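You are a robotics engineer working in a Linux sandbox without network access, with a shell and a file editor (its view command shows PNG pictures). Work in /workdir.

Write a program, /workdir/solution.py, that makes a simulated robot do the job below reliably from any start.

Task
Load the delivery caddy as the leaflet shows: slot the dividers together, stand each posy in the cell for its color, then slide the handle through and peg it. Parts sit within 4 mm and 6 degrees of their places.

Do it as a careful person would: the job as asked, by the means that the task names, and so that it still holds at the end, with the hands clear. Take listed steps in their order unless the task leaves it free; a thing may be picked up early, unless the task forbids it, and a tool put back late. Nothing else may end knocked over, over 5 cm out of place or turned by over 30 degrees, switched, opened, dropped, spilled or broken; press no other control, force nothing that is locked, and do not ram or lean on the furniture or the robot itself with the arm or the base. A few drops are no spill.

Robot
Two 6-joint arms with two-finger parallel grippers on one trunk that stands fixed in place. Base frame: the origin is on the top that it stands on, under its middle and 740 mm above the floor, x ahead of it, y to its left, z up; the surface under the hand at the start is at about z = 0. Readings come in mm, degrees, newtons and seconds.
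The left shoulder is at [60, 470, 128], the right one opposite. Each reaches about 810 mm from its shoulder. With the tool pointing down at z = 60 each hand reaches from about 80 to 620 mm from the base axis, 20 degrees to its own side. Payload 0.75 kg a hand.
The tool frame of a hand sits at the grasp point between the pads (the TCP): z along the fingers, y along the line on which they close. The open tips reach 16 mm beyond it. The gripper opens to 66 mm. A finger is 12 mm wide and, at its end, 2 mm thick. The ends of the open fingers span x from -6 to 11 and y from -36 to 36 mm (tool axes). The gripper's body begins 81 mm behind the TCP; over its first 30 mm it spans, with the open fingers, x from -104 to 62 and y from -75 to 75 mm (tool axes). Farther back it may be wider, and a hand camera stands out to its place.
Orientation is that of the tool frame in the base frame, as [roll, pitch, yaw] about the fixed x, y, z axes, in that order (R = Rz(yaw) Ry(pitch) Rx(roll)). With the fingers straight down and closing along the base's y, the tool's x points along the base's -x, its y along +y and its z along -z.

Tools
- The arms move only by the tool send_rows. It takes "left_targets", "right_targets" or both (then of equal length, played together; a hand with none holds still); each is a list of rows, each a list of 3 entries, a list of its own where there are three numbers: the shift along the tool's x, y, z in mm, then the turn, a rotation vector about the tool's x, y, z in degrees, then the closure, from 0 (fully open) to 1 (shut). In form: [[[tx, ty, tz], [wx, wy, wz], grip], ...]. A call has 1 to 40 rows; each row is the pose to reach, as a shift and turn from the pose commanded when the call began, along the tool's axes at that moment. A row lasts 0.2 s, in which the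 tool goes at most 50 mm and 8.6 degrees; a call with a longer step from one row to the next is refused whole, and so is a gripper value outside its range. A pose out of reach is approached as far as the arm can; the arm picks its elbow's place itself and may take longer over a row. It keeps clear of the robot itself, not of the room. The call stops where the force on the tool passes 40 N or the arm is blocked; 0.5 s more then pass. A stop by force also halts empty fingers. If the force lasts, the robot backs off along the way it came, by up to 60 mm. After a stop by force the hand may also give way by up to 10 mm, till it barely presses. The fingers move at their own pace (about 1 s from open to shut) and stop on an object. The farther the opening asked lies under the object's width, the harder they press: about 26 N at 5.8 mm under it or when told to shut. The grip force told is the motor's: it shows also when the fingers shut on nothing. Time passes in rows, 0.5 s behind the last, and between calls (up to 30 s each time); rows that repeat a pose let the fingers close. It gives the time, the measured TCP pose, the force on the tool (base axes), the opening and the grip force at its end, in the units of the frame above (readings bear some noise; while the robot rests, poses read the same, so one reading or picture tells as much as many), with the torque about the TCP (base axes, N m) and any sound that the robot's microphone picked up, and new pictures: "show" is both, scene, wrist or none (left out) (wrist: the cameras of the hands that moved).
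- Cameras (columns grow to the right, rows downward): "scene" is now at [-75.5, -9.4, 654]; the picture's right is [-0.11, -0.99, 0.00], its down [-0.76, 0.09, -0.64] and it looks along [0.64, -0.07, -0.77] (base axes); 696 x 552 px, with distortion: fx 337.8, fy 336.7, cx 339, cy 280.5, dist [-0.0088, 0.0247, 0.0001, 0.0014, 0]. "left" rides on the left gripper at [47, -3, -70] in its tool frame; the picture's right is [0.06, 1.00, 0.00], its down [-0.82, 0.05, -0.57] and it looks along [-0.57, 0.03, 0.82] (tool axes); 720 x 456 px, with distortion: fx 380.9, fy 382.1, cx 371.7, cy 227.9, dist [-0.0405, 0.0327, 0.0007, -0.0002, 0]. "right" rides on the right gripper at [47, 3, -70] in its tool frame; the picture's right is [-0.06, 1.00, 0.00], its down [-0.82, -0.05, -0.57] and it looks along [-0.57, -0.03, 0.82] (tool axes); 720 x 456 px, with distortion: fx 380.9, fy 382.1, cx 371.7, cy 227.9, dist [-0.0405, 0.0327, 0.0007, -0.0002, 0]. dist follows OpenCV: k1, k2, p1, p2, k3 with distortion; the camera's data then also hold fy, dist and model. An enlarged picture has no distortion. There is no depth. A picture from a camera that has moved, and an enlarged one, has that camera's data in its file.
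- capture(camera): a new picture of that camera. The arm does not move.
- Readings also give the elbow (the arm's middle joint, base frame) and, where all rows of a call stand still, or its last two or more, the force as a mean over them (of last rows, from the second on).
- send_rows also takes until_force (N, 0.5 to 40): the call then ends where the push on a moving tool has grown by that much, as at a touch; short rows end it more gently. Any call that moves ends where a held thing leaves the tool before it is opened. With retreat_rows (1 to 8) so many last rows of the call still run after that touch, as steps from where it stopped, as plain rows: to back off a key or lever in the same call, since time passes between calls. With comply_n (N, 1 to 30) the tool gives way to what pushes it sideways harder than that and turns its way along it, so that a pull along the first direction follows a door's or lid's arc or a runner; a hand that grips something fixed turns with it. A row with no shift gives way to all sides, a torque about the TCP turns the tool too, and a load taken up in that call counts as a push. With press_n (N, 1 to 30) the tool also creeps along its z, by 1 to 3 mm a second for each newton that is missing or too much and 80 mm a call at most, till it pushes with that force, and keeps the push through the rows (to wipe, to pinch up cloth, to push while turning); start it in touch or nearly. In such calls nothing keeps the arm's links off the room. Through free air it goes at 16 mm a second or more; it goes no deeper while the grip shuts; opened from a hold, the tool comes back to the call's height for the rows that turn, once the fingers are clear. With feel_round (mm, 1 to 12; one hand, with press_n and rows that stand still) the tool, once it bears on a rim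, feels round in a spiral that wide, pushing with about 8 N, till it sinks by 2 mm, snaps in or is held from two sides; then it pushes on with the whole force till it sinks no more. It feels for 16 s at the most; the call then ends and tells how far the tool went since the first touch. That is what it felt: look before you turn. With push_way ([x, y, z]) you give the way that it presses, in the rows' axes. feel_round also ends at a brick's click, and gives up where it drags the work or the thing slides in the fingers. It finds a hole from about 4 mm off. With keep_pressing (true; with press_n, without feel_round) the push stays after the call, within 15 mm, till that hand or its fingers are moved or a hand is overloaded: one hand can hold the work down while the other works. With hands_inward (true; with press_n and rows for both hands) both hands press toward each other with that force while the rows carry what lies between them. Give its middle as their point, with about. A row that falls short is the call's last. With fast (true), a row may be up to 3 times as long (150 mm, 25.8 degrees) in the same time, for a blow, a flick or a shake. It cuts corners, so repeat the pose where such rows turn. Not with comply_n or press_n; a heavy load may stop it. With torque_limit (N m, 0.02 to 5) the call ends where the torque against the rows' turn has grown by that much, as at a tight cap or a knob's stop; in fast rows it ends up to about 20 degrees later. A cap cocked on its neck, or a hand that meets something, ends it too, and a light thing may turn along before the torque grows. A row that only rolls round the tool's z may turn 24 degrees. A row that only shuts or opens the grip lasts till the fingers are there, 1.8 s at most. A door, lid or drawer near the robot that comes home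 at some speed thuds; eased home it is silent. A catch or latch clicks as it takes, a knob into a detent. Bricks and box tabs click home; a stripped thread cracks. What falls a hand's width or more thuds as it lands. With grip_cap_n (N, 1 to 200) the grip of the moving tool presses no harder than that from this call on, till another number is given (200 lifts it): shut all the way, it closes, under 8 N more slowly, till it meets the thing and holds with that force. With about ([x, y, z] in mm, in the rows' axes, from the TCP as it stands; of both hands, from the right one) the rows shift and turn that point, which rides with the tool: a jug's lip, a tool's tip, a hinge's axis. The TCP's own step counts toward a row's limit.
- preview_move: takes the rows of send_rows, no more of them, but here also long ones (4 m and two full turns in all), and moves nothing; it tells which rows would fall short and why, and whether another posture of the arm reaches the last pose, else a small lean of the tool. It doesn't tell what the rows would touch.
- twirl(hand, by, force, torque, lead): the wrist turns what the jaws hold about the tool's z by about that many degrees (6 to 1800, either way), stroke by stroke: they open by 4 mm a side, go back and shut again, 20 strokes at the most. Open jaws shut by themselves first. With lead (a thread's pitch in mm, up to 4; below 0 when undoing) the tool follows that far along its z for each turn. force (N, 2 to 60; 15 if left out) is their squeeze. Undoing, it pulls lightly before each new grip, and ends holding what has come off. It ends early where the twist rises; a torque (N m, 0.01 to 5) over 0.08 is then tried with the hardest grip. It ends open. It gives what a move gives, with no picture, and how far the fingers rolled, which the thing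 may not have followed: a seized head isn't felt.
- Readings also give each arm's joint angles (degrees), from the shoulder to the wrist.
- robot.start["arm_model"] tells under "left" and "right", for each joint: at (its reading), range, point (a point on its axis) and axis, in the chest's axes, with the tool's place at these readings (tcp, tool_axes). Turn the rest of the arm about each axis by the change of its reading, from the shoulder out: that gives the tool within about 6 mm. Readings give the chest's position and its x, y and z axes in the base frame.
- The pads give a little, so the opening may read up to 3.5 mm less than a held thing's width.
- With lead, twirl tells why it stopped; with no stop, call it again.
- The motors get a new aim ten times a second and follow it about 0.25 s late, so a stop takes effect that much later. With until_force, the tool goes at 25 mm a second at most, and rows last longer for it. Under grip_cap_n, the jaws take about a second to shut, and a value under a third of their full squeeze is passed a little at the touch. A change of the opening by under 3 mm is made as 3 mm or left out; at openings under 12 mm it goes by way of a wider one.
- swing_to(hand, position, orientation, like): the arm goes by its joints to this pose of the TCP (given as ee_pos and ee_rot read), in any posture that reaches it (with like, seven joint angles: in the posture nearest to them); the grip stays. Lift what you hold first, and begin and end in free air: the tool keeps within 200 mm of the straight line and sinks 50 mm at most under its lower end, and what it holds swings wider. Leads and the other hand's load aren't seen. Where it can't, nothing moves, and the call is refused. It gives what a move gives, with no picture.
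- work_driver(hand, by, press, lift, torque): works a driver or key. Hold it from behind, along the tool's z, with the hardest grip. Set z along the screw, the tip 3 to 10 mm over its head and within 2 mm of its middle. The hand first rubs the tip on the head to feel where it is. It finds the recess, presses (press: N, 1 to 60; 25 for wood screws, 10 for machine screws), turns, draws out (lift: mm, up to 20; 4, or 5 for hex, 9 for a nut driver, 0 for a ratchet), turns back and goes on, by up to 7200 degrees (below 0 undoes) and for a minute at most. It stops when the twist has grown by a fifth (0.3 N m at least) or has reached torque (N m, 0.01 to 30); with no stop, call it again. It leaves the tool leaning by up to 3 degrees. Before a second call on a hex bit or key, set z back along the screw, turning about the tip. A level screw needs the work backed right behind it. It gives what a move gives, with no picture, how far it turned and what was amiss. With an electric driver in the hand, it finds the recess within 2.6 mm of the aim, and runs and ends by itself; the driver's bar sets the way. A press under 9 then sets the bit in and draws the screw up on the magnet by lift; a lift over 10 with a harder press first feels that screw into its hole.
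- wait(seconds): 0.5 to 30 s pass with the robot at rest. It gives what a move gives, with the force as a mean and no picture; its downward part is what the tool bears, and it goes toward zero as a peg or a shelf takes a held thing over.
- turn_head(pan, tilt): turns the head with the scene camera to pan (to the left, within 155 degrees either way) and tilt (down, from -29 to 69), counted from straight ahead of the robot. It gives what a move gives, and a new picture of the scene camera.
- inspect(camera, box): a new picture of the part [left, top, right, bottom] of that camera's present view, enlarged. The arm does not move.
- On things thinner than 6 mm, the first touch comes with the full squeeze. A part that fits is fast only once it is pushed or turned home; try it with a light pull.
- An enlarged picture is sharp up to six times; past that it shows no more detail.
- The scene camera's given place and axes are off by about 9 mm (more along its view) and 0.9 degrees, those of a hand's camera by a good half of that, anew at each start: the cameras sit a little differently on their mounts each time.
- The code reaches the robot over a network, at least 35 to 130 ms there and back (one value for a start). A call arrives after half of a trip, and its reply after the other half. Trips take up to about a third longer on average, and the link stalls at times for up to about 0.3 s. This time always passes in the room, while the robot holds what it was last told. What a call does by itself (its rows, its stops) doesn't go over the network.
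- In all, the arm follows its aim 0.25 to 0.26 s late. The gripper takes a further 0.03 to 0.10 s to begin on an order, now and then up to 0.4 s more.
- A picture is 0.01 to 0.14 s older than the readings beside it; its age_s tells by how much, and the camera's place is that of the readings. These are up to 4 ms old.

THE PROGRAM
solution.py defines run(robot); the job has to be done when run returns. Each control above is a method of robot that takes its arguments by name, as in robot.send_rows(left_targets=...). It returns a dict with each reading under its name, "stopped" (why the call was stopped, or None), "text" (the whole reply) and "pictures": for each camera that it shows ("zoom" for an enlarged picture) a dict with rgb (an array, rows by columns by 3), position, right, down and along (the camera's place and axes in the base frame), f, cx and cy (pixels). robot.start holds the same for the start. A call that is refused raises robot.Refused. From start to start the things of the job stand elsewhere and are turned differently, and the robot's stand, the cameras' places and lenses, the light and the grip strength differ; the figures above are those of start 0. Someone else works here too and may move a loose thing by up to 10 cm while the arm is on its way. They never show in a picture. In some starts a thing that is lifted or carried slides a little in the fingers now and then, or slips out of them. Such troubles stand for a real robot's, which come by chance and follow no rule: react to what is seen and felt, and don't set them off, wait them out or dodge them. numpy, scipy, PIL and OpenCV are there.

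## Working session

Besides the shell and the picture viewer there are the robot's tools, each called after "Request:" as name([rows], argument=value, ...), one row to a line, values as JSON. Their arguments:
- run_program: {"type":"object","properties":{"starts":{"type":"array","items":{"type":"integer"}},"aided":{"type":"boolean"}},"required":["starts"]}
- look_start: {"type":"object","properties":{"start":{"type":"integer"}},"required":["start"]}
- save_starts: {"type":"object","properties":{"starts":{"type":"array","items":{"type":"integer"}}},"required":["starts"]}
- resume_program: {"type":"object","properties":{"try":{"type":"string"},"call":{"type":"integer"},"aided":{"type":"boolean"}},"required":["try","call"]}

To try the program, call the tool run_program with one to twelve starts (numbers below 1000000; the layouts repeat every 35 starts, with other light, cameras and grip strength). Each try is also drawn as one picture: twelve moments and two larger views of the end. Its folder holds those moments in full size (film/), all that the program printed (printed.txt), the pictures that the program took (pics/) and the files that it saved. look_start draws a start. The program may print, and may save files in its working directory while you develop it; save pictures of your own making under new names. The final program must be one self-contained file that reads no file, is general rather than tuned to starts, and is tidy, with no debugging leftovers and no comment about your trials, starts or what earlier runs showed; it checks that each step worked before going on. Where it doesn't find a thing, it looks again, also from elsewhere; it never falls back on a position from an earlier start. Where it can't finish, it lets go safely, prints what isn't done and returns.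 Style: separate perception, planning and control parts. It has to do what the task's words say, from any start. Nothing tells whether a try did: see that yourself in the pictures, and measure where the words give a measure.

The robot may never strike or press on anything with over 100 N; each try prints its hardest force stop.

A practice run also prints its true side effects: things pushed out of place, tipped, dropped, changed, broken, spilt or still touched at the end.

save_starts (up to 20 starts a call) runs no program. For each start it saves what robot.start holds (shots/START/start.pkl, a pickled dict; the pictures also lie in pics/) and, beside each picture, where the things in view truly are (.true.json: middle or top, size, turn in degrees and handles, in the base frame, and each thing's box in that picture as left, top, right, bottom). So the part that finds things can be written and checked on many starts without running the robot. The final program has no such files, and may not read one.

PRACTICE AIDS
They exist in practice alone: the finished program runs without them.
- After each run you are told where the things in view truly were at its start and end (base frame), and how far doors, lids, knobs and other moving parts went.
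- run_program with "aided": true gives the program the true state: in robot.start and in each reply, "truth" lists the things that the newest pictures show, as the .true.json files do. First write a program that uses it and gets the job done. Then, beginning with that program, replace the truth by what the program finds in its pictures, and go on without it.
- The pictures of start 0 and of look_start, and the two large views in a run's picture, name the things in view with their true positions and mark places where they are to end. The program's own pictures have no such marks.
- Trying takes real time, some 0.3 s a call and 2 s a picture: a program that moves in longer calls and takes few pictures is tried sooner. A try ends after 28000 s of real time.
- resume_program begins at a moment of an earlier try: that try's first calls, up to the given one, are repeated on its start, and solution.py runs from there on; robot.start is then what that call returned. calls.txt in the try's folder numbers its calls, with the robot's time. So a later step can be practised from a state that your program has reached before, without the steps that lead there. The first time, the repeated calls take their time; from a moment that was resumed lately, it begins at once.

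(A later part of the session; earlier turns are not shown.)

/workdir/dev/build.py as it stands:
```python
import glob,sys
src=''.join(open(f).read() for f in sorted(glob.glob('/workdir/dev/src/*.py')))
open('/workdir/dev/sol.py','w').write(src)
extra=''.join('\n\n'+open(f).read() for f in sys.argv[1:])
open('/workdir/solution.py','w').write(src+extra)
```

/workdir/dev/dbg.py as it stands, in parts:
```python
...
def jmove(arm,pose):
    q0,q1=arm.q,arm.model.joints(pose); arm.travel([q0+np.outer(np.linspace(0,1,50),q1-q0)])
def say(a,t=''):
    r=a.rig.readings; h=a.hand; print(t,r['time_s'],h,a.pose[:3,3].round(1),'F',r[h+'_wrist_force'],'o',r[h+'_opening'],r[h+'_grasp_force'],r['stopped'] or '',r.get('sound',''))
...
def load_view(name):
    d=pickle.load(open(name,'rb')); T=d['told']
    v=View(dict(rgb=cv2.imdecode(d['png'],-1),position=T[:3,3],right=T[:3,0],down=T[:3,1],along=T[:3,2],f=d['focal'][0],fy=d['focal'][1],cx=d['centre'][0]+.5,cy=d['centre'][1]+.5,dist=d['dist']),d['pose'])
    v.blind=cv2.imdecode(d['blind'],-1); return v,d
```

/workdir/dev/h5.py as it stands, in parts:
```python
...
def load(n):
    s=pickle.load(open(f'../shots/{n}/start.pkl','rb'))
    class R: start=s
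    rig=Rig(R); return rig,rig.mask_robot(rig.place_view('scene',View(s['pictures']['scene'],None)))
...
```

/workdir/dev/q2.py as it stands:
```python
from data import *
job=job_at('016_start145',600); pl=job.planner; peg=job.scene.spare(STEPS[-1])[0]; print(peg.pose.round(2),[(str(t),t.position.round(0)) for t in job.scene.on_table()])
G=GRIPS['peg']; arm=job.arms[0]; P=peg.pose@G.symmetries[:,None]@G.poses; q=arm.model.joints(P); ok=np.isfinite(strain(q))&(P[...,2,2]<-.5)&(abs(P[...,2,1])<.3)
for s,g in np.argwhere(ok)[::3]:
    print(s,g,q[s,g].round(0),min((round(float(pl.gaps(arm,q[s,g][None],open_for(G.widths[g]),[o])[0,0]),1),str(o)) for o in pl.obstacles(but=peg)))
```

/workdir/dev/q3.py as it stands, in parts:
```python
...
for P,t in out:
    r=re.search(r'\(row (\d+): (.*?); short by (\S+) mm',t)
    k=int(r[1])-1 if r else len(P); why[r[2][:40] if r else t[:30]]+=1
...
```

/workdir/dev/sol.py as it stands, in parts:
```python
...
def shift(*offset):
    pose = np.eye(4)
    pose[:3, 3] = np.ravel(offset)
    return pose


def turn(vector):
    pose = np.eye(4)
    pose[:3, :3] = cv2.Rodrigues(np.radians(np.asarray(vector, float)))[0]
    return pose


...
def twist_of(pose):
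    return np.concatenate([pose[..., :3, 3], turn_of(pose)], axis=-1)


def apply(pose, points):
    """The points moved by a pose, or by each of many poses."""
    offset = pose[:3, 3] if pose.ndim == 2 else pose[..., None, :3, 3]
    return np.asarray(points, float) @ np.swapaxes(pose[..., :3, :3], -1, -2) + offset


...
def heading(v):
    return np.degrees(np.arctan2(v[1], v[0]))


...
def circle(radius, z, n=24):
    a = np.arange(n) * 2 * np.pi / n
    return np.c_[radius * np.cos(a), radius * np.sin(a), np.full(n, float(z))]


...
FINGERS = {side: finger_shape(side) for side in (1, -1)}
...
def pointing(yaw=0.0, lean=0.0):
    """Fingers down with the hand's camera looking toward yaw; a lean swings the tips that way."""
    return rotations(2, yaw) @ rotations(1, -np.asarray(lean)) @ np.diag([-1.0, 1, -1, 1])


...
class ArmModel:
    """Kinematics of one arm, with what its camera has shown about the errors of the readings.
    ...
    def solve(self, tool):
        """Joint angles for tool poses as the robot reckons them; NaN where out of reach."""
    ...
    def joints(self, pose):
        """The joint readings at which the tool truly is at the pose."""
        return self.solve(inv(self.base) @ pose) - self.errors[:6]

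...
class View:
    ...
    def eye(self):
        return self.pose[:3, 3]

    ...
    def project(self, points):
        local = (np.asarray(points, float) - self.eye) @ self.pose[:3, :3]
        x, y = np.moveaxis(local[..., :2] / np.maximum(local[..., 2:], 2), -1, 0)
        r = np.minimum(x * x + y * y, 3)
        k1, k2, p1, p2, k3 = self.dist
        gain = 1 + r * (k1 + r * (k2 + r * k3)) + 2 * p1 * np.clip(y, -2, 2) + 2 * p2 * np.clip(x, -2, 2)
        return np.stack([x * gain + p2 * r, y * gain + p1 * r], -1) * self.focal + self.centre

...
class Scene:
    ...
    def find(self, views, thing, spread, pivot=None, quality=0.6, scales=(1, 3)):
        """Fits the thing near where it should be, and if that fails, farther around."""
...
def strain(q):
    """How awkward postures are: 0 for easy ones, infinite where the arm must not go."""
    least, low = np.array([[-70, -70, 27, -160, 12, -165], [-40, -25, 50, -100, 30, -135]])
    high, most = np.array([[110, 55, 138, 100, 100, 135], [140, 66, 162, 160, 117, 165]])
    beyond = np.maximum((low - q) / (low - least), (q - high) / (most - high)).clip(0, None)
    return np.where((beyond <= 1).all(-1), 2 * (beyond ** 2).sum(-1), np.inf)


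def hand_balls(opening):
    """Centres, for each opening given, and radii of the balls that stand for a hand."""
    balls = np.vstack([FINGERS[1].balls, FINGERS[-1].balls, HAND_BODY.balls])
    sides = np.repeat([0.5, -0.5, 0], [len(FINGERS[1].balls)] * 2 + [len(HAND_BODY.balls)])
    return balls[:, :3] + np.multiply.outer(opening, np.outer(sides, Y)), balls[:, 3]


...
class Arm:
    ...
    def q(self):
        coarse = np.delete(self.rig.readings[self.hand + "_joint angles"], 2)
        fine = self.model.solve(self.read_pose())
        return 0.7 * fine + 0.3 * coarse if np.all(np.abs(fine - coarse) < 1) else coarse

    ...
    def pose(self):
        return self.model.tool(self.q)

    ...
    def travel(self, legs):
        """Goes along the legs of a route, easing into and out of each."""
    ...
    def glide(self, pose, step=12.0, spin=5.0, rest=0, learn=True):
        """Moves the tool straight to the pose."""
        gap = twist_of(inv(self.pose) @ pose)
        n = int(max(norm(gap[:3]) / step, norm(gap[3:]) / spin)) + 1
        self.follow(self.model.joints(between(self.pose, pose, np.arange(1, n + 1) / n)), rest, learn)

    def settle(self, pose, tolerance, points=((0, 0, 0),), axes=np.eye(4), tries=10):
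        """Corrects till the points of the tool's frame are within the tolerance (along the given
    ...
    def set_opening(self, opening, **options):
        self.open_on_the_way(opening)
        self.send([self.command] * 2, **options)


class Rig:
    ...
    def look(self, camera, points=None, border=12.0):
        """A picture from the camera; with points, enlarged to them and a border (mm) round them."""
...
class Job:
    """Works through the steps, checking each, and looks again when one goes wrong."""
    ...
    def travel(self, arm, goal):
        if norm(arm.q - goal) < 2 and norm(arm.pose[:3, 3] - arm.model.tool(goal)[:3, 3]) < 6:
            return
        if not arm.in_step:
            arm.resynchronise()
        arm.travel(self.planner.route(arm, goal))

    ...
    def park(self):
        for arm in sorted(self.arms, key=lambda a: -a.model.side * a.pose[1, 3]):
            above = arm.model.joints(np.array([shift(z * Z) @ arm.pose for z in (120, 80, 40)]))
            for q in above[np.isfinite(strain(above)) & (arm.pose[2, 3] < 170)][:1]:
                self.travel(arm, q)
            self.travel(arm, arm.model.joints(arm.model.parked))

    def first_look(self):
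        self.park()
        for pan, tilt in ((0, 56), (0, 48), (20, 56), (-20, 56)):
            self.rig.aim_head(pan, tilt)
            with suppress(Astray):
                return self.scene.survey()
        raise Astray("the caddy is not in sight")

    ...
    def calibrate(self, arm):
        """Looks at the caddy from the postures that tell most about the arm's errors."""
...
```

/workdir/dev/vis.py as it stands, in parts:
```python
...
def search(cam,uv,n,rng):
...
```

View /workdir/runs/016_start151/o074_peg.jpg

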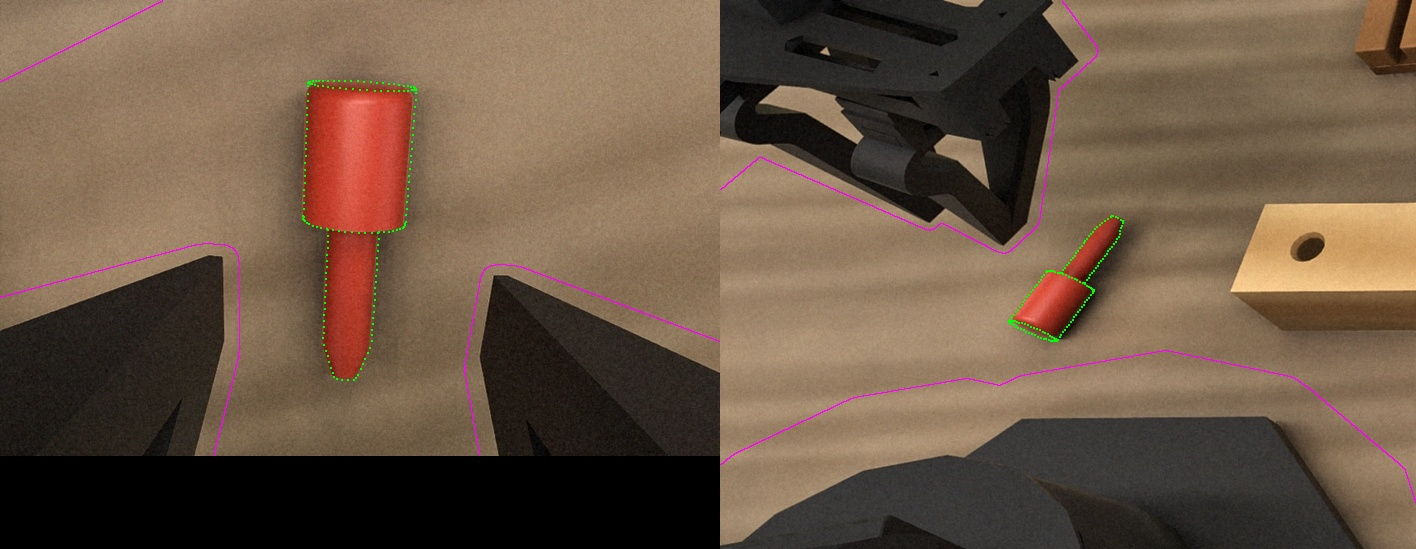

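```bash
cd /workdir/dev && python3 build.py dbg.py && cat > q5.py <<'E'
from data import *
ims=[]
for run,name in (('016_start151','view11.pkl'),('016_start145','pano.pkl'),('016_start152','pano.pkl')):
    v,d=load_view(f'/workdir/runs/{run}/{name}')
    for s in (1,-1):
        g=np.stack(np.meshgrid(np.arange(320,-120,-1.),np.arange(s*470+220,s*470-220,-1.),[0],indexing='ij'),-1)[:,:,0]
        px=v.project(g).astype(np.float32); im=cv2.convertScaleAbs(cv2.remap(v.rgb,px,None,cv2.INTER_LINEAR),alpha=1.5)[...,::-1].copy()
        b=cv2.remap(v.blind,px,None,cv2.INTER_NEAREST); im[cv2.morphologyEx(b,cv2.MORPH_GRADIENT,np.ones((2,2)))>0]=(255,0,255)
        im[10::50,::4]=0; im[::4,20::50]=0; cv2.circle(im,(220,260),3,(0,255,0),-1); ims.append(im)
cv2.imwrite('m.png',np.vstack([np.hstack(ims[::2]),np.hstack(ims[1::2])]))
E
python3 q5.py; python3 q2.py | head -40
```

```text
[[ -0.     0.99   0.13 180.22]
 [  0.     0.13  -0.99 405.44]
 [ -1.     0.    -0.     8.42]
 [  0.     0.     0.     1.  ]] [('caddy', array([324., 165.,   0.])), ('rack', array([393., 441.,   0.])), ('peg block', array([212., 406.,  -0.])), ('peg', array([180., 405.,   8.]))]
0 0 [ 60.   7. 140. -19.  71. -15.] (-18.9, 'peg block')
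0 6 [ 46. -18. 154. -10.  52. -34.] (-13.1, 'peg block')
1 0 [ 65.   6. 142. -23.  70.  -2.] (-17.1, 'peg block')
1 6 [ 57. -21. 157. -20.  49. -16.] (-11.1, 'peg block')
5 19 [ 13.   7. 140.  10.  72.  10.] (-17.2, 'peg block')
8 19 [ 24. -19. 155.   4.  53.  24.] (-12.2, 'peg block')
17 3 [ 49.   1. 142. -12.  68. 148.] (-19.8, 'peg block')
17 9 [ 27. -18. 154.   4.  52. 118.] (-14.1, 'peg block')
18 1 [ 59.   6. 141. -19.  71. 165.] (-18.4, 'peg block')
18 7 [ 45. -19. 154. -10.  52. 145.] (-12.8, 'peg block')
25 18 [  19.  -11.  150.    7.   59. -162.] (-13.0, 'peg block')
35 0 [ 54.   9. 137. -15.  73. -27.] (-19.2, 'peg block')
35 6 [ 38. -12. 150.  -3.  56. -48.] (-16.3, 'peg block')
35 12 [  5. -22. 160.  26.  50. -98.] (-14.9, 'peg block')
```

View /workdir/dev/m.png

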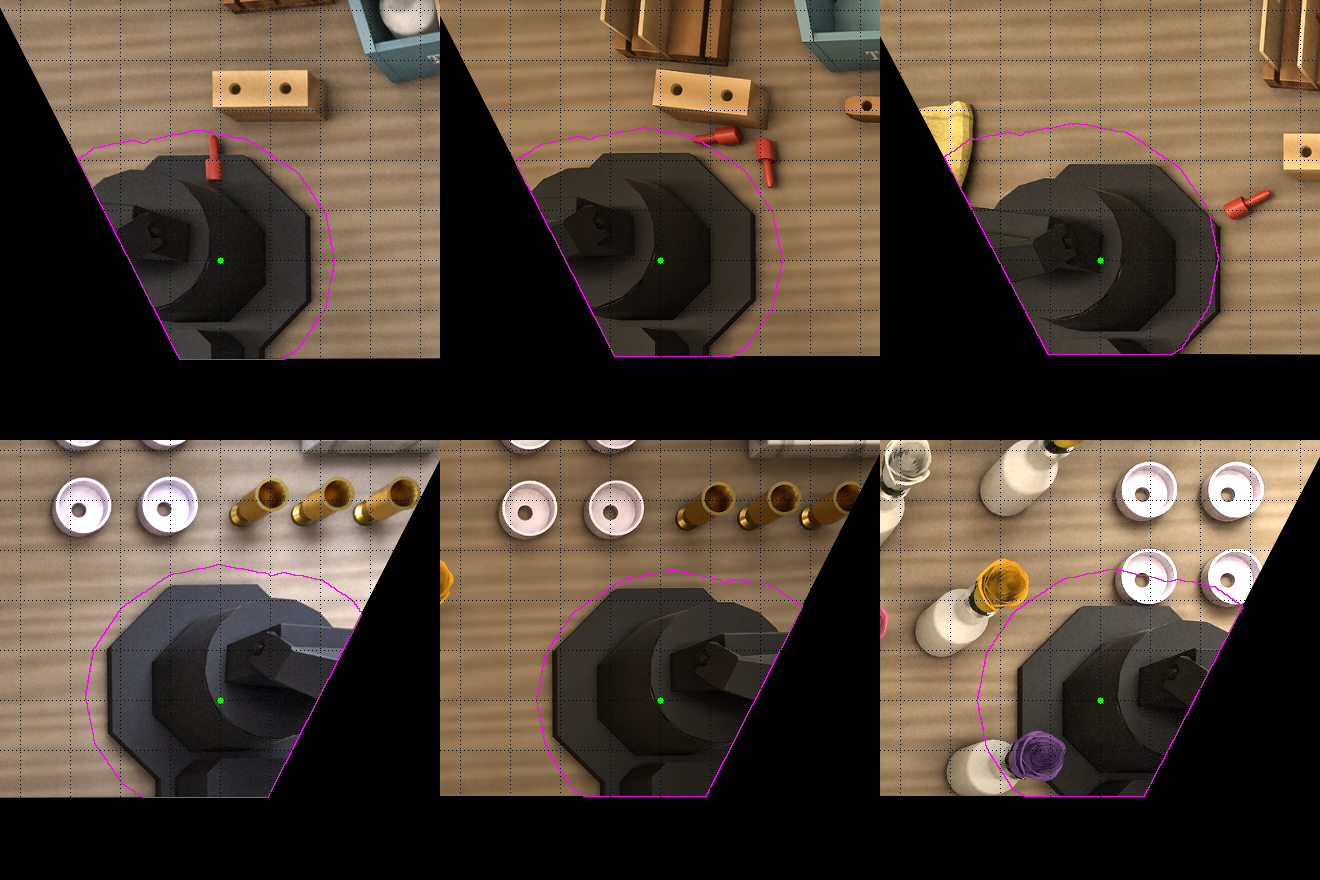

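```bash
cd /workdir/dev; python3 -c "
import pickle
s=pickle.load(open('/workdir/shots/0/start.pkl','rb'))
m=s['arm_model']['left']
print(m if not isinstance(m,dict) else {k:(v if k!='joints' else [(j['range']) for j in v]) for k,v in m.items()})
B,F=pickle.load(open('selfc.pkl','rb')); print(len(B),len(F))
"; tail -32 ../runs/017_start145/solution.py
```

```text
{'at': [52.2, 19.32, 0.0, 62.15, 0.0, 99.33, 52.07], 'range': [[-175.0, 175.0], [-104.0, 70.0], [0.0, 0.0], [2.0, 178.0], [-175.0, 175.0], [-105.0, 126.0], [-175.0, 175.0]], 'point': [[60.0, 470.0, -48.0], [60.0, 470.0, 0.0], [60.0, 470.0, 0.0], [155.3, 347.2, 263.4], [276.5, 190.9, 293.1], [337.1, 112.8, 307.9], [336.2, 113.9, 203.2]], 'axis': [[0.0, 0.0, -1.0], [0.7902, 0.6129, 0.0], [0.0, 0.0, 0.0], [0.7902, 0.6129, 0.0], [-0.6061, 0.7814, -0.1483], [0.7902, 0.6129, 0.0], [0.0085, -0.011, 0.9999]], 'slides': [False, False, False, False, False, False, False], 'tcp': [335.5, 115.0, 108.2], 'tool_axes': [[-1.0, 0.0015, 0.0078], [0.0016, 0.9999, 0.011], [-0.0077, 0.011, -0.9999]]}
213 228
KIND={'delivery caddy':'caddy','handle bar':'bar','handle peg':'peg','table posy':'posy','long divider':'long divider','short divider':'short divider'}
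def truth_pose(t):
    k=KIND[t['name']]; yaw=t['yaw']; c=t['centre']
    if k=='caddy' and yaw>0: yaw-=180
    if k=='peg': return flat_pose(c[0],c[1],yaw+90,8)@turn(Y*-90)@shift(0,0,3)
    return flat_pose(c[0],c[1],yaw,{'bar':9,'long divider':6,'short divider':6}.get(k,0))
def jmove(arm,pose):
    q0,q1=arm.q,arm.model.joints(pose); arm.travel([q0+np.outer(np.linspace(0,1,50),q1-q0)])
def say(a,t=''):
    r=a.rig.readings; h=a.hand; print(t,r['time_s'],h,a.pose[:3,3].round(1),'F',r[h+'_wrist_force'],'o',r[h+'_opening'],r[h+'_grasp_force'],r['stopped'] or '',r.get('sound',''))
def save_view(v,name,**k):
    pickle.dump(dict(png=cv2.imencode('.png',v.rgb)[1],blind=cv2.imencode('.png',v.blind)[1],pose=v.pose,told=v.told,focal=v.focal,centre=v.centre,dist=v.dist,**k),open(name,'wb'))
def load_view(name):
    d=pickle.load(open(name,'rb')); T=d['told']
    v=View(dict(rgb=cv2.imdecode(d['png'],-1),position=T[:3,3],right=T[:3,0],down=T[:3,1],along=T[:3,2],f=d['focal'][0],fy=d['focal'][1],cx=d['centre'][0]+.5,cy=d['centre'][1]+.5,dist=d['dist']),d['pose'])
    v.blind=cv2.imdecode(d['blind'],-1); return v,d


def run(robot):
    rig=Rig(robot); arm=rig.arms['left']; rng=np.random.default_rng(1); out=[]
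    jmove(rig.arms['right'],rig.arms['right'].model.parked); jmove(arm,shift(300,300,200)@pointing())
    while len(out)<260:
        az=rng.uniform(-125,20); z=rng.choice([15,15,60,100,180]); R=pointing(rng.uniform(-180,180),rng.uniform(-35,70))@turn(X*rng.uniform(-20,20))
        P=np.array([shift(arm.model.shoulder*[1,1,0]+apply(turn(Z*az),(r,0,z)))@R for r in np.linspace(330,40,38)])
        q=arm.model.solve(P)
        if not np.isfinite(strain(q[:8])).all(): continue
        rows=[[t[:3].tolist(),t[3:].tolist(),0.5] for t in twist_of(inv(arm.command)@P).round(3)]
        try: t=robot.preview_move(left_targets=rows)['text']
        except robot.Refused as e: t='REFUSED '+str(e)
        out.append((P,t))
    pickle.dump(out,open('prev.pkl','wb'))
    for P,t in out[:3]: print(t[:500])
```

```bash
cd /workdir/dev && cat > x4.py <<'E'
import re
def run(robot):
    job=Job(robot); rig=job.rig; arm=rig.arms['left']; rng=np.random.default_rng(2); out=[]
    job.first_look(); job.calibrate(arm)
    blk=job.scene.kit[2]; P0=blk.pose.copy(); s=np.sign(P0[1,0]); u=s*P0[:3,0]
    at=lambda d,z:shift(P0[:3,3]+u*d+z*Z)@pointing(heading(u)-90,-15)@shift(0,0,-16)
    arm.set_opening(0,grip_cap_n=20); job.travel(arm,arm.model.joints(at(65,70))); arm.settle(at(65,18),1.5)
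    for d in (55,50,46,42,38): arm.glide(at(d,18),step=3,learn=False); say(arm,str(d)); print((at(d,18)-arm.pose)[:3,3].round(1))
    arm.glide(at(65,20)); arm.glide(at(65,110)); job.park()
    job.scene.find([rig.look('scene',blk.corners,40)],blk,(4,4,1,.2,.2,2)); print('block moved',(blk.pose-P0)[:3,3])
    jmove(arm,shift(300,300,260)@pointing())
    def probe(P,g):
        rows=[[t[:3].tolist(),t[3:].tolist(),g] for t in twist_of(inv(arm.command)@P).round(3)]
        try: t=robot.preview_move(left_targets=rows)['text']
        except robot.Refused as e: t='REFUSED '+str(e)
        r=re.search(r'\(row (\d+): (.*?); short by (\S+) mm',t)
        return (int(r[1])-1,r[2],float(r[3])) if r else (None,t[:40],0)
    for g in (1,0):
      arm.set_opening(66*(1-g)); n=0
      while n<330:
        az=rng.uniform(-125,20); z=rng.choice([17,17,17,60,70,110]); R=pointing(rng.uniform(-180,180),rng.uniform(-45,70))@turn(X*rng.uniform(-30,30))
        at=lambda r:shift(arm.model.shoulder*[1,1,0]+apply(turn(Z*az),(r,0,z)))@R
        rs=np.linspace(290,50,25); P=np.array([at(r) for r in rs])
        if not np.isfinite(strain(arm.model.solve(P[:12]))).all(): continue
        n+=1; k,why,short=probe(P,g)
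        if k: rs=np.r_[rs[:k],rs[k-1]-np.arange(1,11)]; k,why,short=probe(np.array([at(r) for r in rs]),g)
        out.append((g,at(rs[k if k is not None else -1]),why,short,k))
    pickle.dump(out,open('prev.pkl','wb'))
E
python3 build.py dbg.py x4.py
```

```text
(no output)
```

Request:
run_program(starts=[145])

```text
start 145: the program ran to its end; ended at 167 s after 1296 calls; force stops 0; side effects: none; picture: runs/018_start145/film.png
truly, at the start (base frame, mm): delivery caddy middle [320.0, 158.0, 87.0], turned -88.0 degrees; long divider middle [394.0, 468.0, 28.0], turned -5.0 degrees; short divider middle [316.0, 439.0, 28.0], turned -5.0 degrees; short divider middle [465.0, 425.0, 28.0], turned -5.0 degrees; short divider middle [387.0, 397.0, 28.0], turned -5.0 degrees; table posy middle [454.0, -192.0, 62.0], turned -5.0 degrees; table posy middle [129.0, -5.0, 62.0], turned -104.0 degrees; table posy middle [473.0, 157.0, 62.0], turned -98.0 degrees; table posy middle [87.0, 104.0, 62.0], turned 127.0 degrees; table posy middle [127.0, -203.0, 62.0], turned 143.0 degrees; table posy middle [374.0, -85.0, 62.0], turned 180.0 degrees; table posy middle [249.0, -191.0, 62.0], turned -157.0 degrees; table posy middle [449.0, 2.0, 62.0], turned 16.0 degrees; handle bar middle [199.0, 104.0, 9.0], turned -92.0 degrees; handle peg middle [178.0, 402.0, 8.0], turned 7.0 degrees; handle peg middle [151.0, 352.0, 8.0], turned 98.0 degrees
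truly, at the end (base frame, mm): delivery caddy middle [320.0, 158.0, 87.0], turned -88.0 degrees; long divider middle [394.0, 468.0, 28.0], turned -5.0 degrees; short divider middle [316.0, 439.0, 28.0], turned -5.0 degrees; short divider middle [465.0, 425.0, 28.0], turned -5.0 degrees; short divider middle [387.0, 397.0, 28.0], turned -5.0 degrees; table posy middle [454.0, -192.0, 62.0], turned -5.0 degrees; table posy middle [129.0, -5.0, 62.0], turned -104.0 degrees; table posy middle [473.0, 157.0, 62.0], turned -98.0 degrees; table posy middle [87.0, 104.0, 62.0], turned 127.0 degrees; table posy middle [127.0, -203.0, 62.0], turned 143.0 degrees; table posy middle [374.0, -85.0, 62.0], turned 180.0 degrees; table posy middle [249.0, -191.0, 62.0], turned -157.0 degrees; table posy middle [449.0, 2.0, 62.0], turned 16.0 degrees; handle bar middle [199.0, 104.0, 9.0], turned -92.0 degrees; handle peg middle [176.0, 402.0, 8.0], turned 7.0 degrees; handle peg middle [151.0, 352.0, 8.0], turned 98.0 degrees
55 93.0 left [221.7 459.7  32.8] F [2.0, 0.1, -0.3] o 0.0 5.8  
[0.4 0.2 1.1]
50 93.9 left [222.  454.1  33.3] F [-0.3, 1.2, -1.3] o 0.0 5.8  
[-0.5  0.8  0.6]
46 94.9 left [221.8 451.4  33.6] F [2.3, 0.5, -2.7] o 0.0 5.7  
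[-0.7 -0.4  0.3]
42 96.0 left [220.9 447.2  33.7] F [-0.3, 1.0, 0.0] o 0.0 5.7  
[-0.3 -0.2  0.2]
38 96.9 left [219.8 443.1  34. ] F [-2.7, 1.1, -0.9] o 0.0 5.5  
[ 0.4 -0.1 -0.1]
block moved [ -3.55 -15.15  -0.47]
```

```bash
cd /workdir/dev && cat > q4.py <<'E'
from data import *
import collections
out=pickle.load(open('/workdir/runs/018_start145/prev.pkl','rb')); m=ArmModel('left',np.eye(4)); s=m.shoulder*[1,1,0]
print(collections.Counter((g,w[:45]) for g,P,w,sh,k in out))
rng=np.random.default_rng(0)
def gap(x,P,K,J,full=False):
    h=x[:4*K].reshape(K,4); b=x[4*K:].reshape(J,4); hp=np.vstack([h[:,:3],h[:,:3]*[1,-1,1]]); hr=np.r_[h[:,3],h[:,3]]
    d=(norm(apply(P,hp)[:,:,None]-s-b[:,:3],axis=-1)-hr[:,None]-b[:,3])
    return d if full else d.min((1,2))
if __name__=='__main__':
  for G in (1,0):
    B=np.array([P for g,P,w,sh,k in out if g==G and 'body' in w and k]); q=m.solve(B); print(G,len(B),'elbow',np.nanpercentile(q[:,2],[0,50,90,100]),'r',np.percentile(norm(B[:,:2,3]-s[:2],axis=1),[0,5,50,100]))
    for K,J in ((2,1),(3,1),(3,2)):
        best=None
        for i in range(12):
            x0=np.r_[np.c_[rng.normal(0,20,K),rng.uniform(0,50,K),rng.uniform(-150,0,K),np.full(K,50)].ravel(),np.c_[rng.normal(0,20,(J,2)),rng.uniform(0,80,J),np.full(J,120)].ravel()]
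            r=least_squares(lambda x:np.r_[gap(x,B,K,J),(x-x0)*.01],x0,loss='soft_l1',max_nfev=60)
            if best is None or r.cost<best.cost: best=r
        print(K,J,best.x.reshape(-1,4).round(0).tolist(),np.percentile(gap(best.x,B,K,J),[0,5,25,50,75,95,98,100]))
E
python3 build.py dbg.py; python3 q4.py
```

```text
Counter({(1, "the arm would meet the robot's body"): 285, (0, "the arm would meet the robot's body"): 273, (0, 'joint 6 at its end (1 is at the shoulder)'): 41, (1, 'joint 6 at its end (1 is at the shoulder)'): 35, (0, 'every row is in reach'): 16, (1, 'every row is in reach'): 10})
1 285 elbow [131.5  152.28 158.93 164.72] r [ 66.  73. 127. 235.]
2 1 [[-5.0, 11.0, -127.0, 88.0], [3.0, 14.0, -0.0, 4.0], [-2.0, 4.0, 22.0, 114.0]] [-24.2  -14.32  -5.57   0.11   5.35  12.52  16.64  27.87]
3 1 [[-43.0, 12.0, -226.0, 109.0], [3.0, -15.0, 1.0, -15.0], [-4.0, 12.0, -124.0, 66.0], [-1.0, 3.0, 21.0, 132.0]] [-22.25 -13.83  -5.86   0.04   5.04  12.7   16.25  23.74]
3 2 [[4.0, -9.0, -12.0, 5.0], [-43.0, 32.0, -14.0, -28.0], [-6.0, 12.0, -143.0, 82.0], [-21.0, -61.0, 59.0, 60.0], [28.0, -11.0, 43.0, 92.0]] [-19.95 -11.18  -5.03  -0.01   3.97  12.3   19.56  29.16]
0 272 elbow [127.65 149.51 157.81 163.3 ] r [ 73.    95.55 148.5  223.  ]
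2 1 [[4.0, 35.0, -7.0, 21.0], [-2.0, 30.0, -80.0, 61.0], [3.0, -0.0, 32.0, 103.0]] [-18.76 -11.15  -6.02   0.14   4.37  11.88  16.96  40.98]
3 1 [[3.0, 34.0, -1.0, 23.0], [-79.0, 36.0, -144.0, 45.0], [-0.0, 34.0, -73.0, 60.0], [2.0, 1.0, 31.0, 98.0]] [-19.32 -11.87  -5.28   0.15   4.05  10.25  13.62  22.23]
3 2 [[4.0, 35.0, -4.0, 20.0], [-142.0, 47.0, -80.0, -38.0], [-1.0, 32.0, -74.0, 55.0], [-19.0, -48.0, 54.0, 54.0], [23.0, -9.0, 43.0, 83.0]] [-17.   -10.31  -4.06  -0.01   3.98   9.8   11.44  21.11]
```

```bash
cd /workdir/dev && cat > q6.py <<'E'
from q4 import *
D=[(g,P) for g,P,w,sh,k in out if 'body' in w and k]; G=np.array([d[0] for d in D]); B=np.array([d[1] for d in D])
c,r=hand_balls(66*(1-G)); C=np.einsum('nij,nkj->nki',B[:,:3,:3],c)+B[:,None,:3,3]-s
nf=2*len(FINGERS[1].balls)
def join(a,b): return np.hypot(np.maximum(a,0),np.maximum(b,0))+np.minimum(np.maximum(a,b),0)
def box(x): return join(join(C[...,0]-x[0],abs(C[...,1])-x[1]),C[...,2]-x[2])-x[3]
def cyl(x): return join(norm(C[...,:2],axis=-1)-x[0],C[...,2]-x[2])-x[3]
def cone(x):
    p=np.stack([norm(C[...,:2],axis=-1),C[...,2]],-1); a,b=np.array([x[0],0]),np.array([x[1],x[2]]); t=np.clip((p-a)@(b-a)/((b-a)@(b-a)),0,1); return norm(p-a-t[...,None]*(b-a),axis=-1)-x[3]
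def caps(x): return norm(C-np.stack([np.minimum(C[...,0],x[0]-80),0*C[...,0],0*C[...,0]+x[2]],-1),axis=-1)-x[3]-80
for f in (box,cyl,cone,caps):
    g=lambda x:(f(x)-r-np.where(np.arange(len(r))<nf,0,x[4])).min(1)
    R=min((least_squares(g,rng.normal((80,60,60,15,0),10),loss='soft_l1') for i in range(5)),key=lambda R:R.cost)
    print(f.__name__,R.x.round(1),np.percentile(g(R.x),[0,5,25,50,75,95,98,100]))
    if f is box:
        k=(f(R.x)-r).argmin(1); e=g(R.x)
        for kk in np.unique(k):
            if (k==kk).sum()>5: print('  ',c[0,kk].round(0),r[kk].round(0),(k==kk).sum(),e[k==kk].mean().round(1),e[k==kk].std().round(1))
E
python3 q6.py
```

```text
Counter({(1, "the arm would meet the robot's body"): 285, (0, "the arm would meet the robot's body"): 273, (0, 'joint 6 at its end (1 is at the shoulder)'): 41, (1, 'joint 6 at its end (1 is at the shoulder)'): 35, (0, 'every row is in reach'): 16, (1, 'every row is in reach'): 10})
box [45.6 37.1 50.9 60.5  4.6] [-29.52 -14.55  -4.62  -0.06   4.45  12.99  16.71  26.86]
   [-3.  1. 15.] 1.0 42 -4.5 5.7
   [ 7.  1. 15.] 1.0 56 -4.0 7.4
   [ 8.  2. 11.] 2.0 6 0.4 5.5
   [9. 4. 6.] 3.0 8 3.6 6.2
   [10.  5.  0.] 4.0 9 6.5 4.6
   [-8.  7. -8.] 5.0 7 9.8 11.8
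   [11.  7. -8.] 5.0 7 1.9 7.8
   [ 12.   9. -17.] 6.0 10 6.2 7.5
   [-13.  12. -27.] 8.0 9 2.2 4.2
   [ 14.  12. -27.] 8.0 8 9.8 4.7
   [-16.  15. -38.] 10.0 19 6.0 6.8
   [ 16.  15. -38.] 10.0 15 2.8 9.4
   [-19.  16. -49.] 10.0 8 4.8 5.3
   [ 19.  16. -49.] 10.0 11 2.0 4.5
   [-3. -1. 15.] 1.0 20 -5.0 5.8
   [ 2. -1. 15.] 1.0 7 -4.7 6.2
   [ 7. -1. 15.] 1.0 56 -4.2 7.8
   [-11.  -9. -17.] 6.0 8 3.0 4.3
   [ 12.  -9. -17.] 6.0 7 8.9 7.2
   [-16. -15. -38.] 10.0 9 -2.2 5.3
   [ 16. -15. -38.] 10.0 15 4.3 5.8
   [-19. -16. -49.] 10.0 9 3.3 3.2
   [ 19. -16. -49.] 10.0 14 4.1 8.4
   [-11. -63. -85.] 12.0 16 -2.5 9.6
   [-11.  63. -85.] 12.0 23 1.9 8.4
   [ 15. -63. -85.] 12.0 34 -0.4 6.7
   [ 15.  63. -85.] 12.0 25 -3.7 7.7
   [ 50.   0. -82.] 12.0 23 -1.8 6.4
   [ -91.   -7. -105.] 15.0 6 -7.5 8.5
   [ -91.    7. -105.] 15.0 14 -1.5 6.3
cyl [96.3 99.8 80.4 13.2  1.5] [-21.07  -9.51  -4.19   0.06   2.81   8.12  13.95  22.3 ]
cone [71.  85.7 71.1 26.   1.2] [-13.35  -8.75  -3.26   0.01   2.76   9.15  14.88  23.56]
caps [  91.4 -350.7   27.4   24.8    8.4] [-33.76 -17.68  -7.03   0.15   5.1   11.22  13.03  31.63]
```

```bash
cd /workdir/runs && for r in 016_start151 016_start152; do grep -n -B9 -A12 "not in its place" $r/out.txt | cut -c1-170; echo; done
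```

```text
92-  plan pink posy [ 307. -231.   48.] 0.6 Insert right  (0.0s) call 225
93-   find pink posy q0.65 n84 d [ 0.2  1.   1.4 -0.3 -0.   0.2]  o 24
94-   stage [-0.6  0.2  0.5  0.1  0.3  0. ] F [-3.5, -12.4, -2.9] o 28.6
95-   stage [-0.5 -0.3 -2.4  0.1  0.2 -0.2] F [0.4, 1.5, 1.4] o 28.6
96-   find pink posy q0.66 n49 d [ 2.2  1.7 -0.   2.9 -1.9 -1.8]  o 25
97-   stage [-0.6 -0.5 -0.6 -0.   0.2  0.1] F [2.8, 7.4, -4.2] o 28.6
98-   stage [-0.7  1.4  1.2  0.  -0.1 -0.1] F [0.3, 2.6, 0.6] o 28.6
99-   find pink posy q0.75 n94 d [-2.9  0.7  1.   0.2 -0.5 -0. ]  o 26
100-   seat the pink posy of the back row False [-1.2 -2.7  0.5]
101:Setback: the pink posy of the back row is not in its place.
102-   RECOVER False call 246
103-   update 2 lost [] moved []
104-   update 3 lost [] moved []
105-   update 4 lost [] moved []
106-== the pink posy of the back row t 346.1 real 435 call 254
107-  plan pink posy [351. 210.  10.] 0.1 Pick left lean 45 at -3 (0.2s) call 254
108-  plan pink posy [99. 12. -0.] 2.0 Pick left lean 55 at -2 (0.2s) call 254
109-   find pink posy q0.81 n87 d [-0.4  0.1  0.   0.1  0.1  0.2]  o 27
110-   grip 368.6 left [347.7 205.8  86.2] F [-1.1, 1.4, 3.3] o 29.3 16.9  
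111-  plan pink posy [351. 210.  60.] 0.1 Insert left  (0.0s) call 264
112-   find pink posy q0.74 n185 d [ 0.5 -0.6  0.1  0.4 -0.8 -0.2]  o 28
113-   stage [-0.6  0.5 -0.3  0.3  0.  -0.1] F [0.3, -0.8, 0.3] o 28.6

143-  plan white posy [ 231. -230.   48.] 0.1 Insert right  (0.0s) call 364
144-   find white posy q0.66 n152 d [ 0.8  0.1 -0.3  0.7 -0.6 -0.3]  o 40
145-   stage [-0.1 -0.2 -0.1 -0.1  0.3  0.1] F [-0.2, 1.3, 1.0] o 29.5
146-   stage [-0.6  0.6 -1.  -0.1  0.3 -0.1] F [0.6, 1.2, 1.5] o 29.5
147-   find white posy q0.78 n119 d [ 0.9  0.2 -0.7  0.5 -2.4 -0.2]  o 41
148-   stage [ 0.4  0.2 -0.4  0.2  0.1 -0.1] F [0.7, 5.9, -3.3] o 29.5
149-   stage [ 0.5  2.2  1.8 -0.2 -0.   0.2] F [0.0, -1.1, 3.9] o 29.5
150-   find white posy q0.78 n160 d [-2.9  2.2  1.  -0.2 -0.4 -0. ]  o 42
151-   seat the white posy of the front row False [-1.5 -3.3  0.5]
152:Setback: the white posy of the front row is not in its place.
153-   RECOVER False call 384
154-   update 2 lost [] moved [('purple posy', [-13.0, -338.0, 0.0])]
155-   update 3 lost [] moved []
156-   update 4 lost [] moved []
157-== the white posy of the front row t 524.8 real 644 call 392
158-  plan white posy [267.  20.  11.] 0.1 Pick left lean 45 at -3 (0.3s) call 392
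159-   find white posy q0.79 n81 d [ 0.6  0.3 -0.4  0.1  0.   0.1]  o 43
160-   grip 546.4 left [264.8  19.4  85.9] F [-1.3, 4.0, 1.0] o 29.9 16.8  
161-  plan white posy [267.  19.  61.] 0.0 Insert left  (0.0s) call 402
162-   find white posy q0.83 n180 d [ 2.  -0.6  3.5 -0.2  2.5  0.1]  o 44
163-   stage [ 1.2  0.5 -0.5  0.2 -0.4 -0.1] F [0.5, -0.8, 0.2] o 28.8
164-   stage [ 0.5  0.7 -1.1 -0.2  0.1  0.3] F [0.8, -1.1, -0.3] o 28.8
```

```bash
cd /workdir/runs && for r in 016_start147 016_start151 013_start108; do grep -n -B10 -A1 "Setback: the short" $r/out.txt | cut -c1-150; echo; done; grep -n -B16 -A1 "Setback: the bar" 016_start151/out.txt | cut -c1-150;  grep -n -B9 -A1 "Setback: the peg" 016_start158/out.txt | cut -c1-150
```

```text
28-   find short divider q0.87 n265 d [-0.1 -0.2 -0.1  0.   0.1  0.1]  o 8
29-   stage [ 1.5 -0.6  3.2 -0.4 -0.   0.1] F [-2.5, 8.9, -1.7] o 3.0
30-   stage [ 0.1  1.4 -1.4  0.2 -0.   0.2] F [0.5, -1.0, 2.4] o 3.0
31-   stage [ 5.4  3.1 -3.4  0.3 -0.2  0.3] F [4.3, -7.7, -1.8] o 3.0
32-   stage [ 2.9  1.6  2.8 -0.3 -0.5  0.3] F [-2.4, 9.3, -0.3] o 3.0
33-   find short divider q0.93 n285 d [ 0.9 -0.5 -0.8 -2.9 -7.5  0.4]  o 9
34-   stage [-0.6  1.3 -1.   0.3 -0.1  0.1] F [0.5, -3.9, -0.1] o 3.0
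35-   stage [-0.2  1.1  1.   0.  -0.1 -0.1] F [-0.2, -2.4, 2.9] o 3.0
36-   WIGGLE short divider 2.0 lag 6.5 call 128
37-   WIGGLE short divider 3.5 lag 6.6 call 129
38:Setback: the short divider does not go in.
39-   RECOVER False call 137
--
80-  plan short divider [406. 260.   7.] 0.4 Pick left lean 15 at -28 (0.0s) call 234
81-   find short divider q0.94 n204 d [ 0.5 -0.1 -0.5 -0.2 -0.   0. ]  o 21
82-   grip 341.5 left [379.  260.2  46.2] F [-1.6, -0.2, 4.8] o 3.0 23.0  
83-  plan short divider [407. 261.  56.] 0.1 Insert left  (0.0s) call 242
84-   find short divider q0.84 n290 d [-0.5  0.1  0.3  0.8 -0.1  0.1]  o 22
85-   stage [-0.2  0.7 -0.7  0.3  0.2  0.1] F [0.2, 0.4, 1.6] o 3.0
86-   stage [-0.1 -1.2 -0.1  0.1  0.   0.1] F [0.4, -2.0, 2.4] o 3.0
87-   stage [-4.8 -4.3 -0.6 -0.5  0.3 -0. ] F [-7.3, 7.1, -0.1] o 3.0
88-   WIGGLE short divider 2.0 lag 7.7 call 251
89-   WIGGLE short divider 3.5 lag 6.3 call 252
90:Setback: the short divider does not go in.
91-   RECOVER False call 257


55-  plan short divider [534. 368.   6.] 0.9 Pick left lean 15 at -36 (0.1s) call 154
56-   find short divider q0.95 n379 d [ 0.5  1.5 -0.5 -0.  -0.   0.1]  o 14
57-   grip 243.1 left [499.  372.4  47.4] F [-0.4, 0.7, 4.4] o 2.9 32.8  
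58-  plan short divider [536. 370.  56.] 0.6 Insert left  (0.0s) call 162
59-   find short divider q0.88 n443 d [ 0.4  0.4 -0.2 -0.6  0.1 -1. ]  o 15
60-   stage [ 1.   0.8  0.2  0.1 -0.1 -0.1] F [0.3, -1.4, 3.0] o 2.9
61-   stage [-0.9 -0.6  0.3  0.  -0.   0. ] F [0.5, -0.7, 3.0] o 2.9
62-   stage [-3.4 -2.5 -1.1 -0.1  0.4 -0. ] F [-5.9, 5.6, -0.6] o 2.9
63-   WIGGLE short divider 2.0 lag 9.4 call 171
64-   WIGGLE short divider 3.5 lag 7.7 call 172
65:Setback: the short divider does not go in.
66-   RECOVER False call 177

217-  plan bar [465.  67.   9.] 3.2 Pick right lean 15 at -153 (1.4s) call 466
218-   find bar q0.95 n556 d [ 0.1  0.2 -0.1 -0.  -0.1  0. ]  o 63
219-   grip 650.2 right [455.8 -84.8  21.7] F [3.2, 2.0, 0.5] o 17.5 24.8  
220-  plan bar [467.  67.  42.] 3.4 Insert right  (1.2s) call 475
221-   find bar q0.93 n743 d [-0.8  0.4  0.   0.4  0.1 -0.3]  o 64
222-   stage [-0.1 -0.9 -0.2  0.   0.3 -0.1] F [-5.1, -2.4, -2.7] o 17.5
223-   stage [ 0.2  0.3 -0.3 -0.   0.   0.1] F [-4.0, -2.6, -2.7] o 17.5
224-   find bar q0.95 n730 d [-0.2 -0.5  0.1  0.2  0.  -0.1]  o 65
225-   stage [ 0.5 -1.  -0.8 -0.1  0.1  0. ] F [4.2, 1.8, 0.0] o 17.5
226-   stage [-1.5  0.6 -0.4  0.1  0.3 -0. ] F [-4.1, -4.6, -2.0] o 17.5
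227-   stage [-2.8 -0.4  0.6 -0.2  0.1  0.3] F [-5.3, -4.9, -3.8] o 17.5
228-   find bar q0.93 n705 d [ 0.9  0.6 -0.4 -0.1  0.2  0. ]  o 66
229-   stage [ 0.5  0.8 -0.4  0.1 -0.   0.1] F [-3.4, -2.4, -0.1] o 17.5
230-   stage [-0.5 -0.6 -0.8 -0.2  0.1 -0.1] F [6.5, 7.7, 1.3] o 17.5
231-   WIGGLE bar 2.0 lag 10.1 call 499
232-   WIGGLE bar 3.5 lag 9.1 call 500
233:Setback: the bar does not go in.
234-   RECOVER False call 509
233-== the right peg t 667.6 real 898 call 496
234-  plan peg [160.   0.   7.] 1.0 Pick right lean 80 at -11 (0.5s) call 496
235-   find peg q0.69 n239 d [ 1.1  1.1 -3.9  0.  -0.   0.5]  o 70
236-   grip 683.7 right [171.6  12.8  15.9] F [-0.5, -3.6, 5.4] o 14.6 16.8  
237-  plan peg [161.   2.  26.] 0.8 Insert right  (0.0s) call 505
238-   find peg q0.76 n165 d [ 0.   1.3 -4.3  0.   1.3 -0.3]  o 71
239-   stage [-0.1  0.1 -0.9 -0.3  0.1 -0. ] F [1.0, -0.2, 2.2] o 14.6
240-   WIGGLE peg 2.0 lag 9.7 call 512
241-   WIGGLE peg 3.5 lag 8.1 call 513
242:Setback: the peg does not go in.
243-   RECOVER False call 516
```

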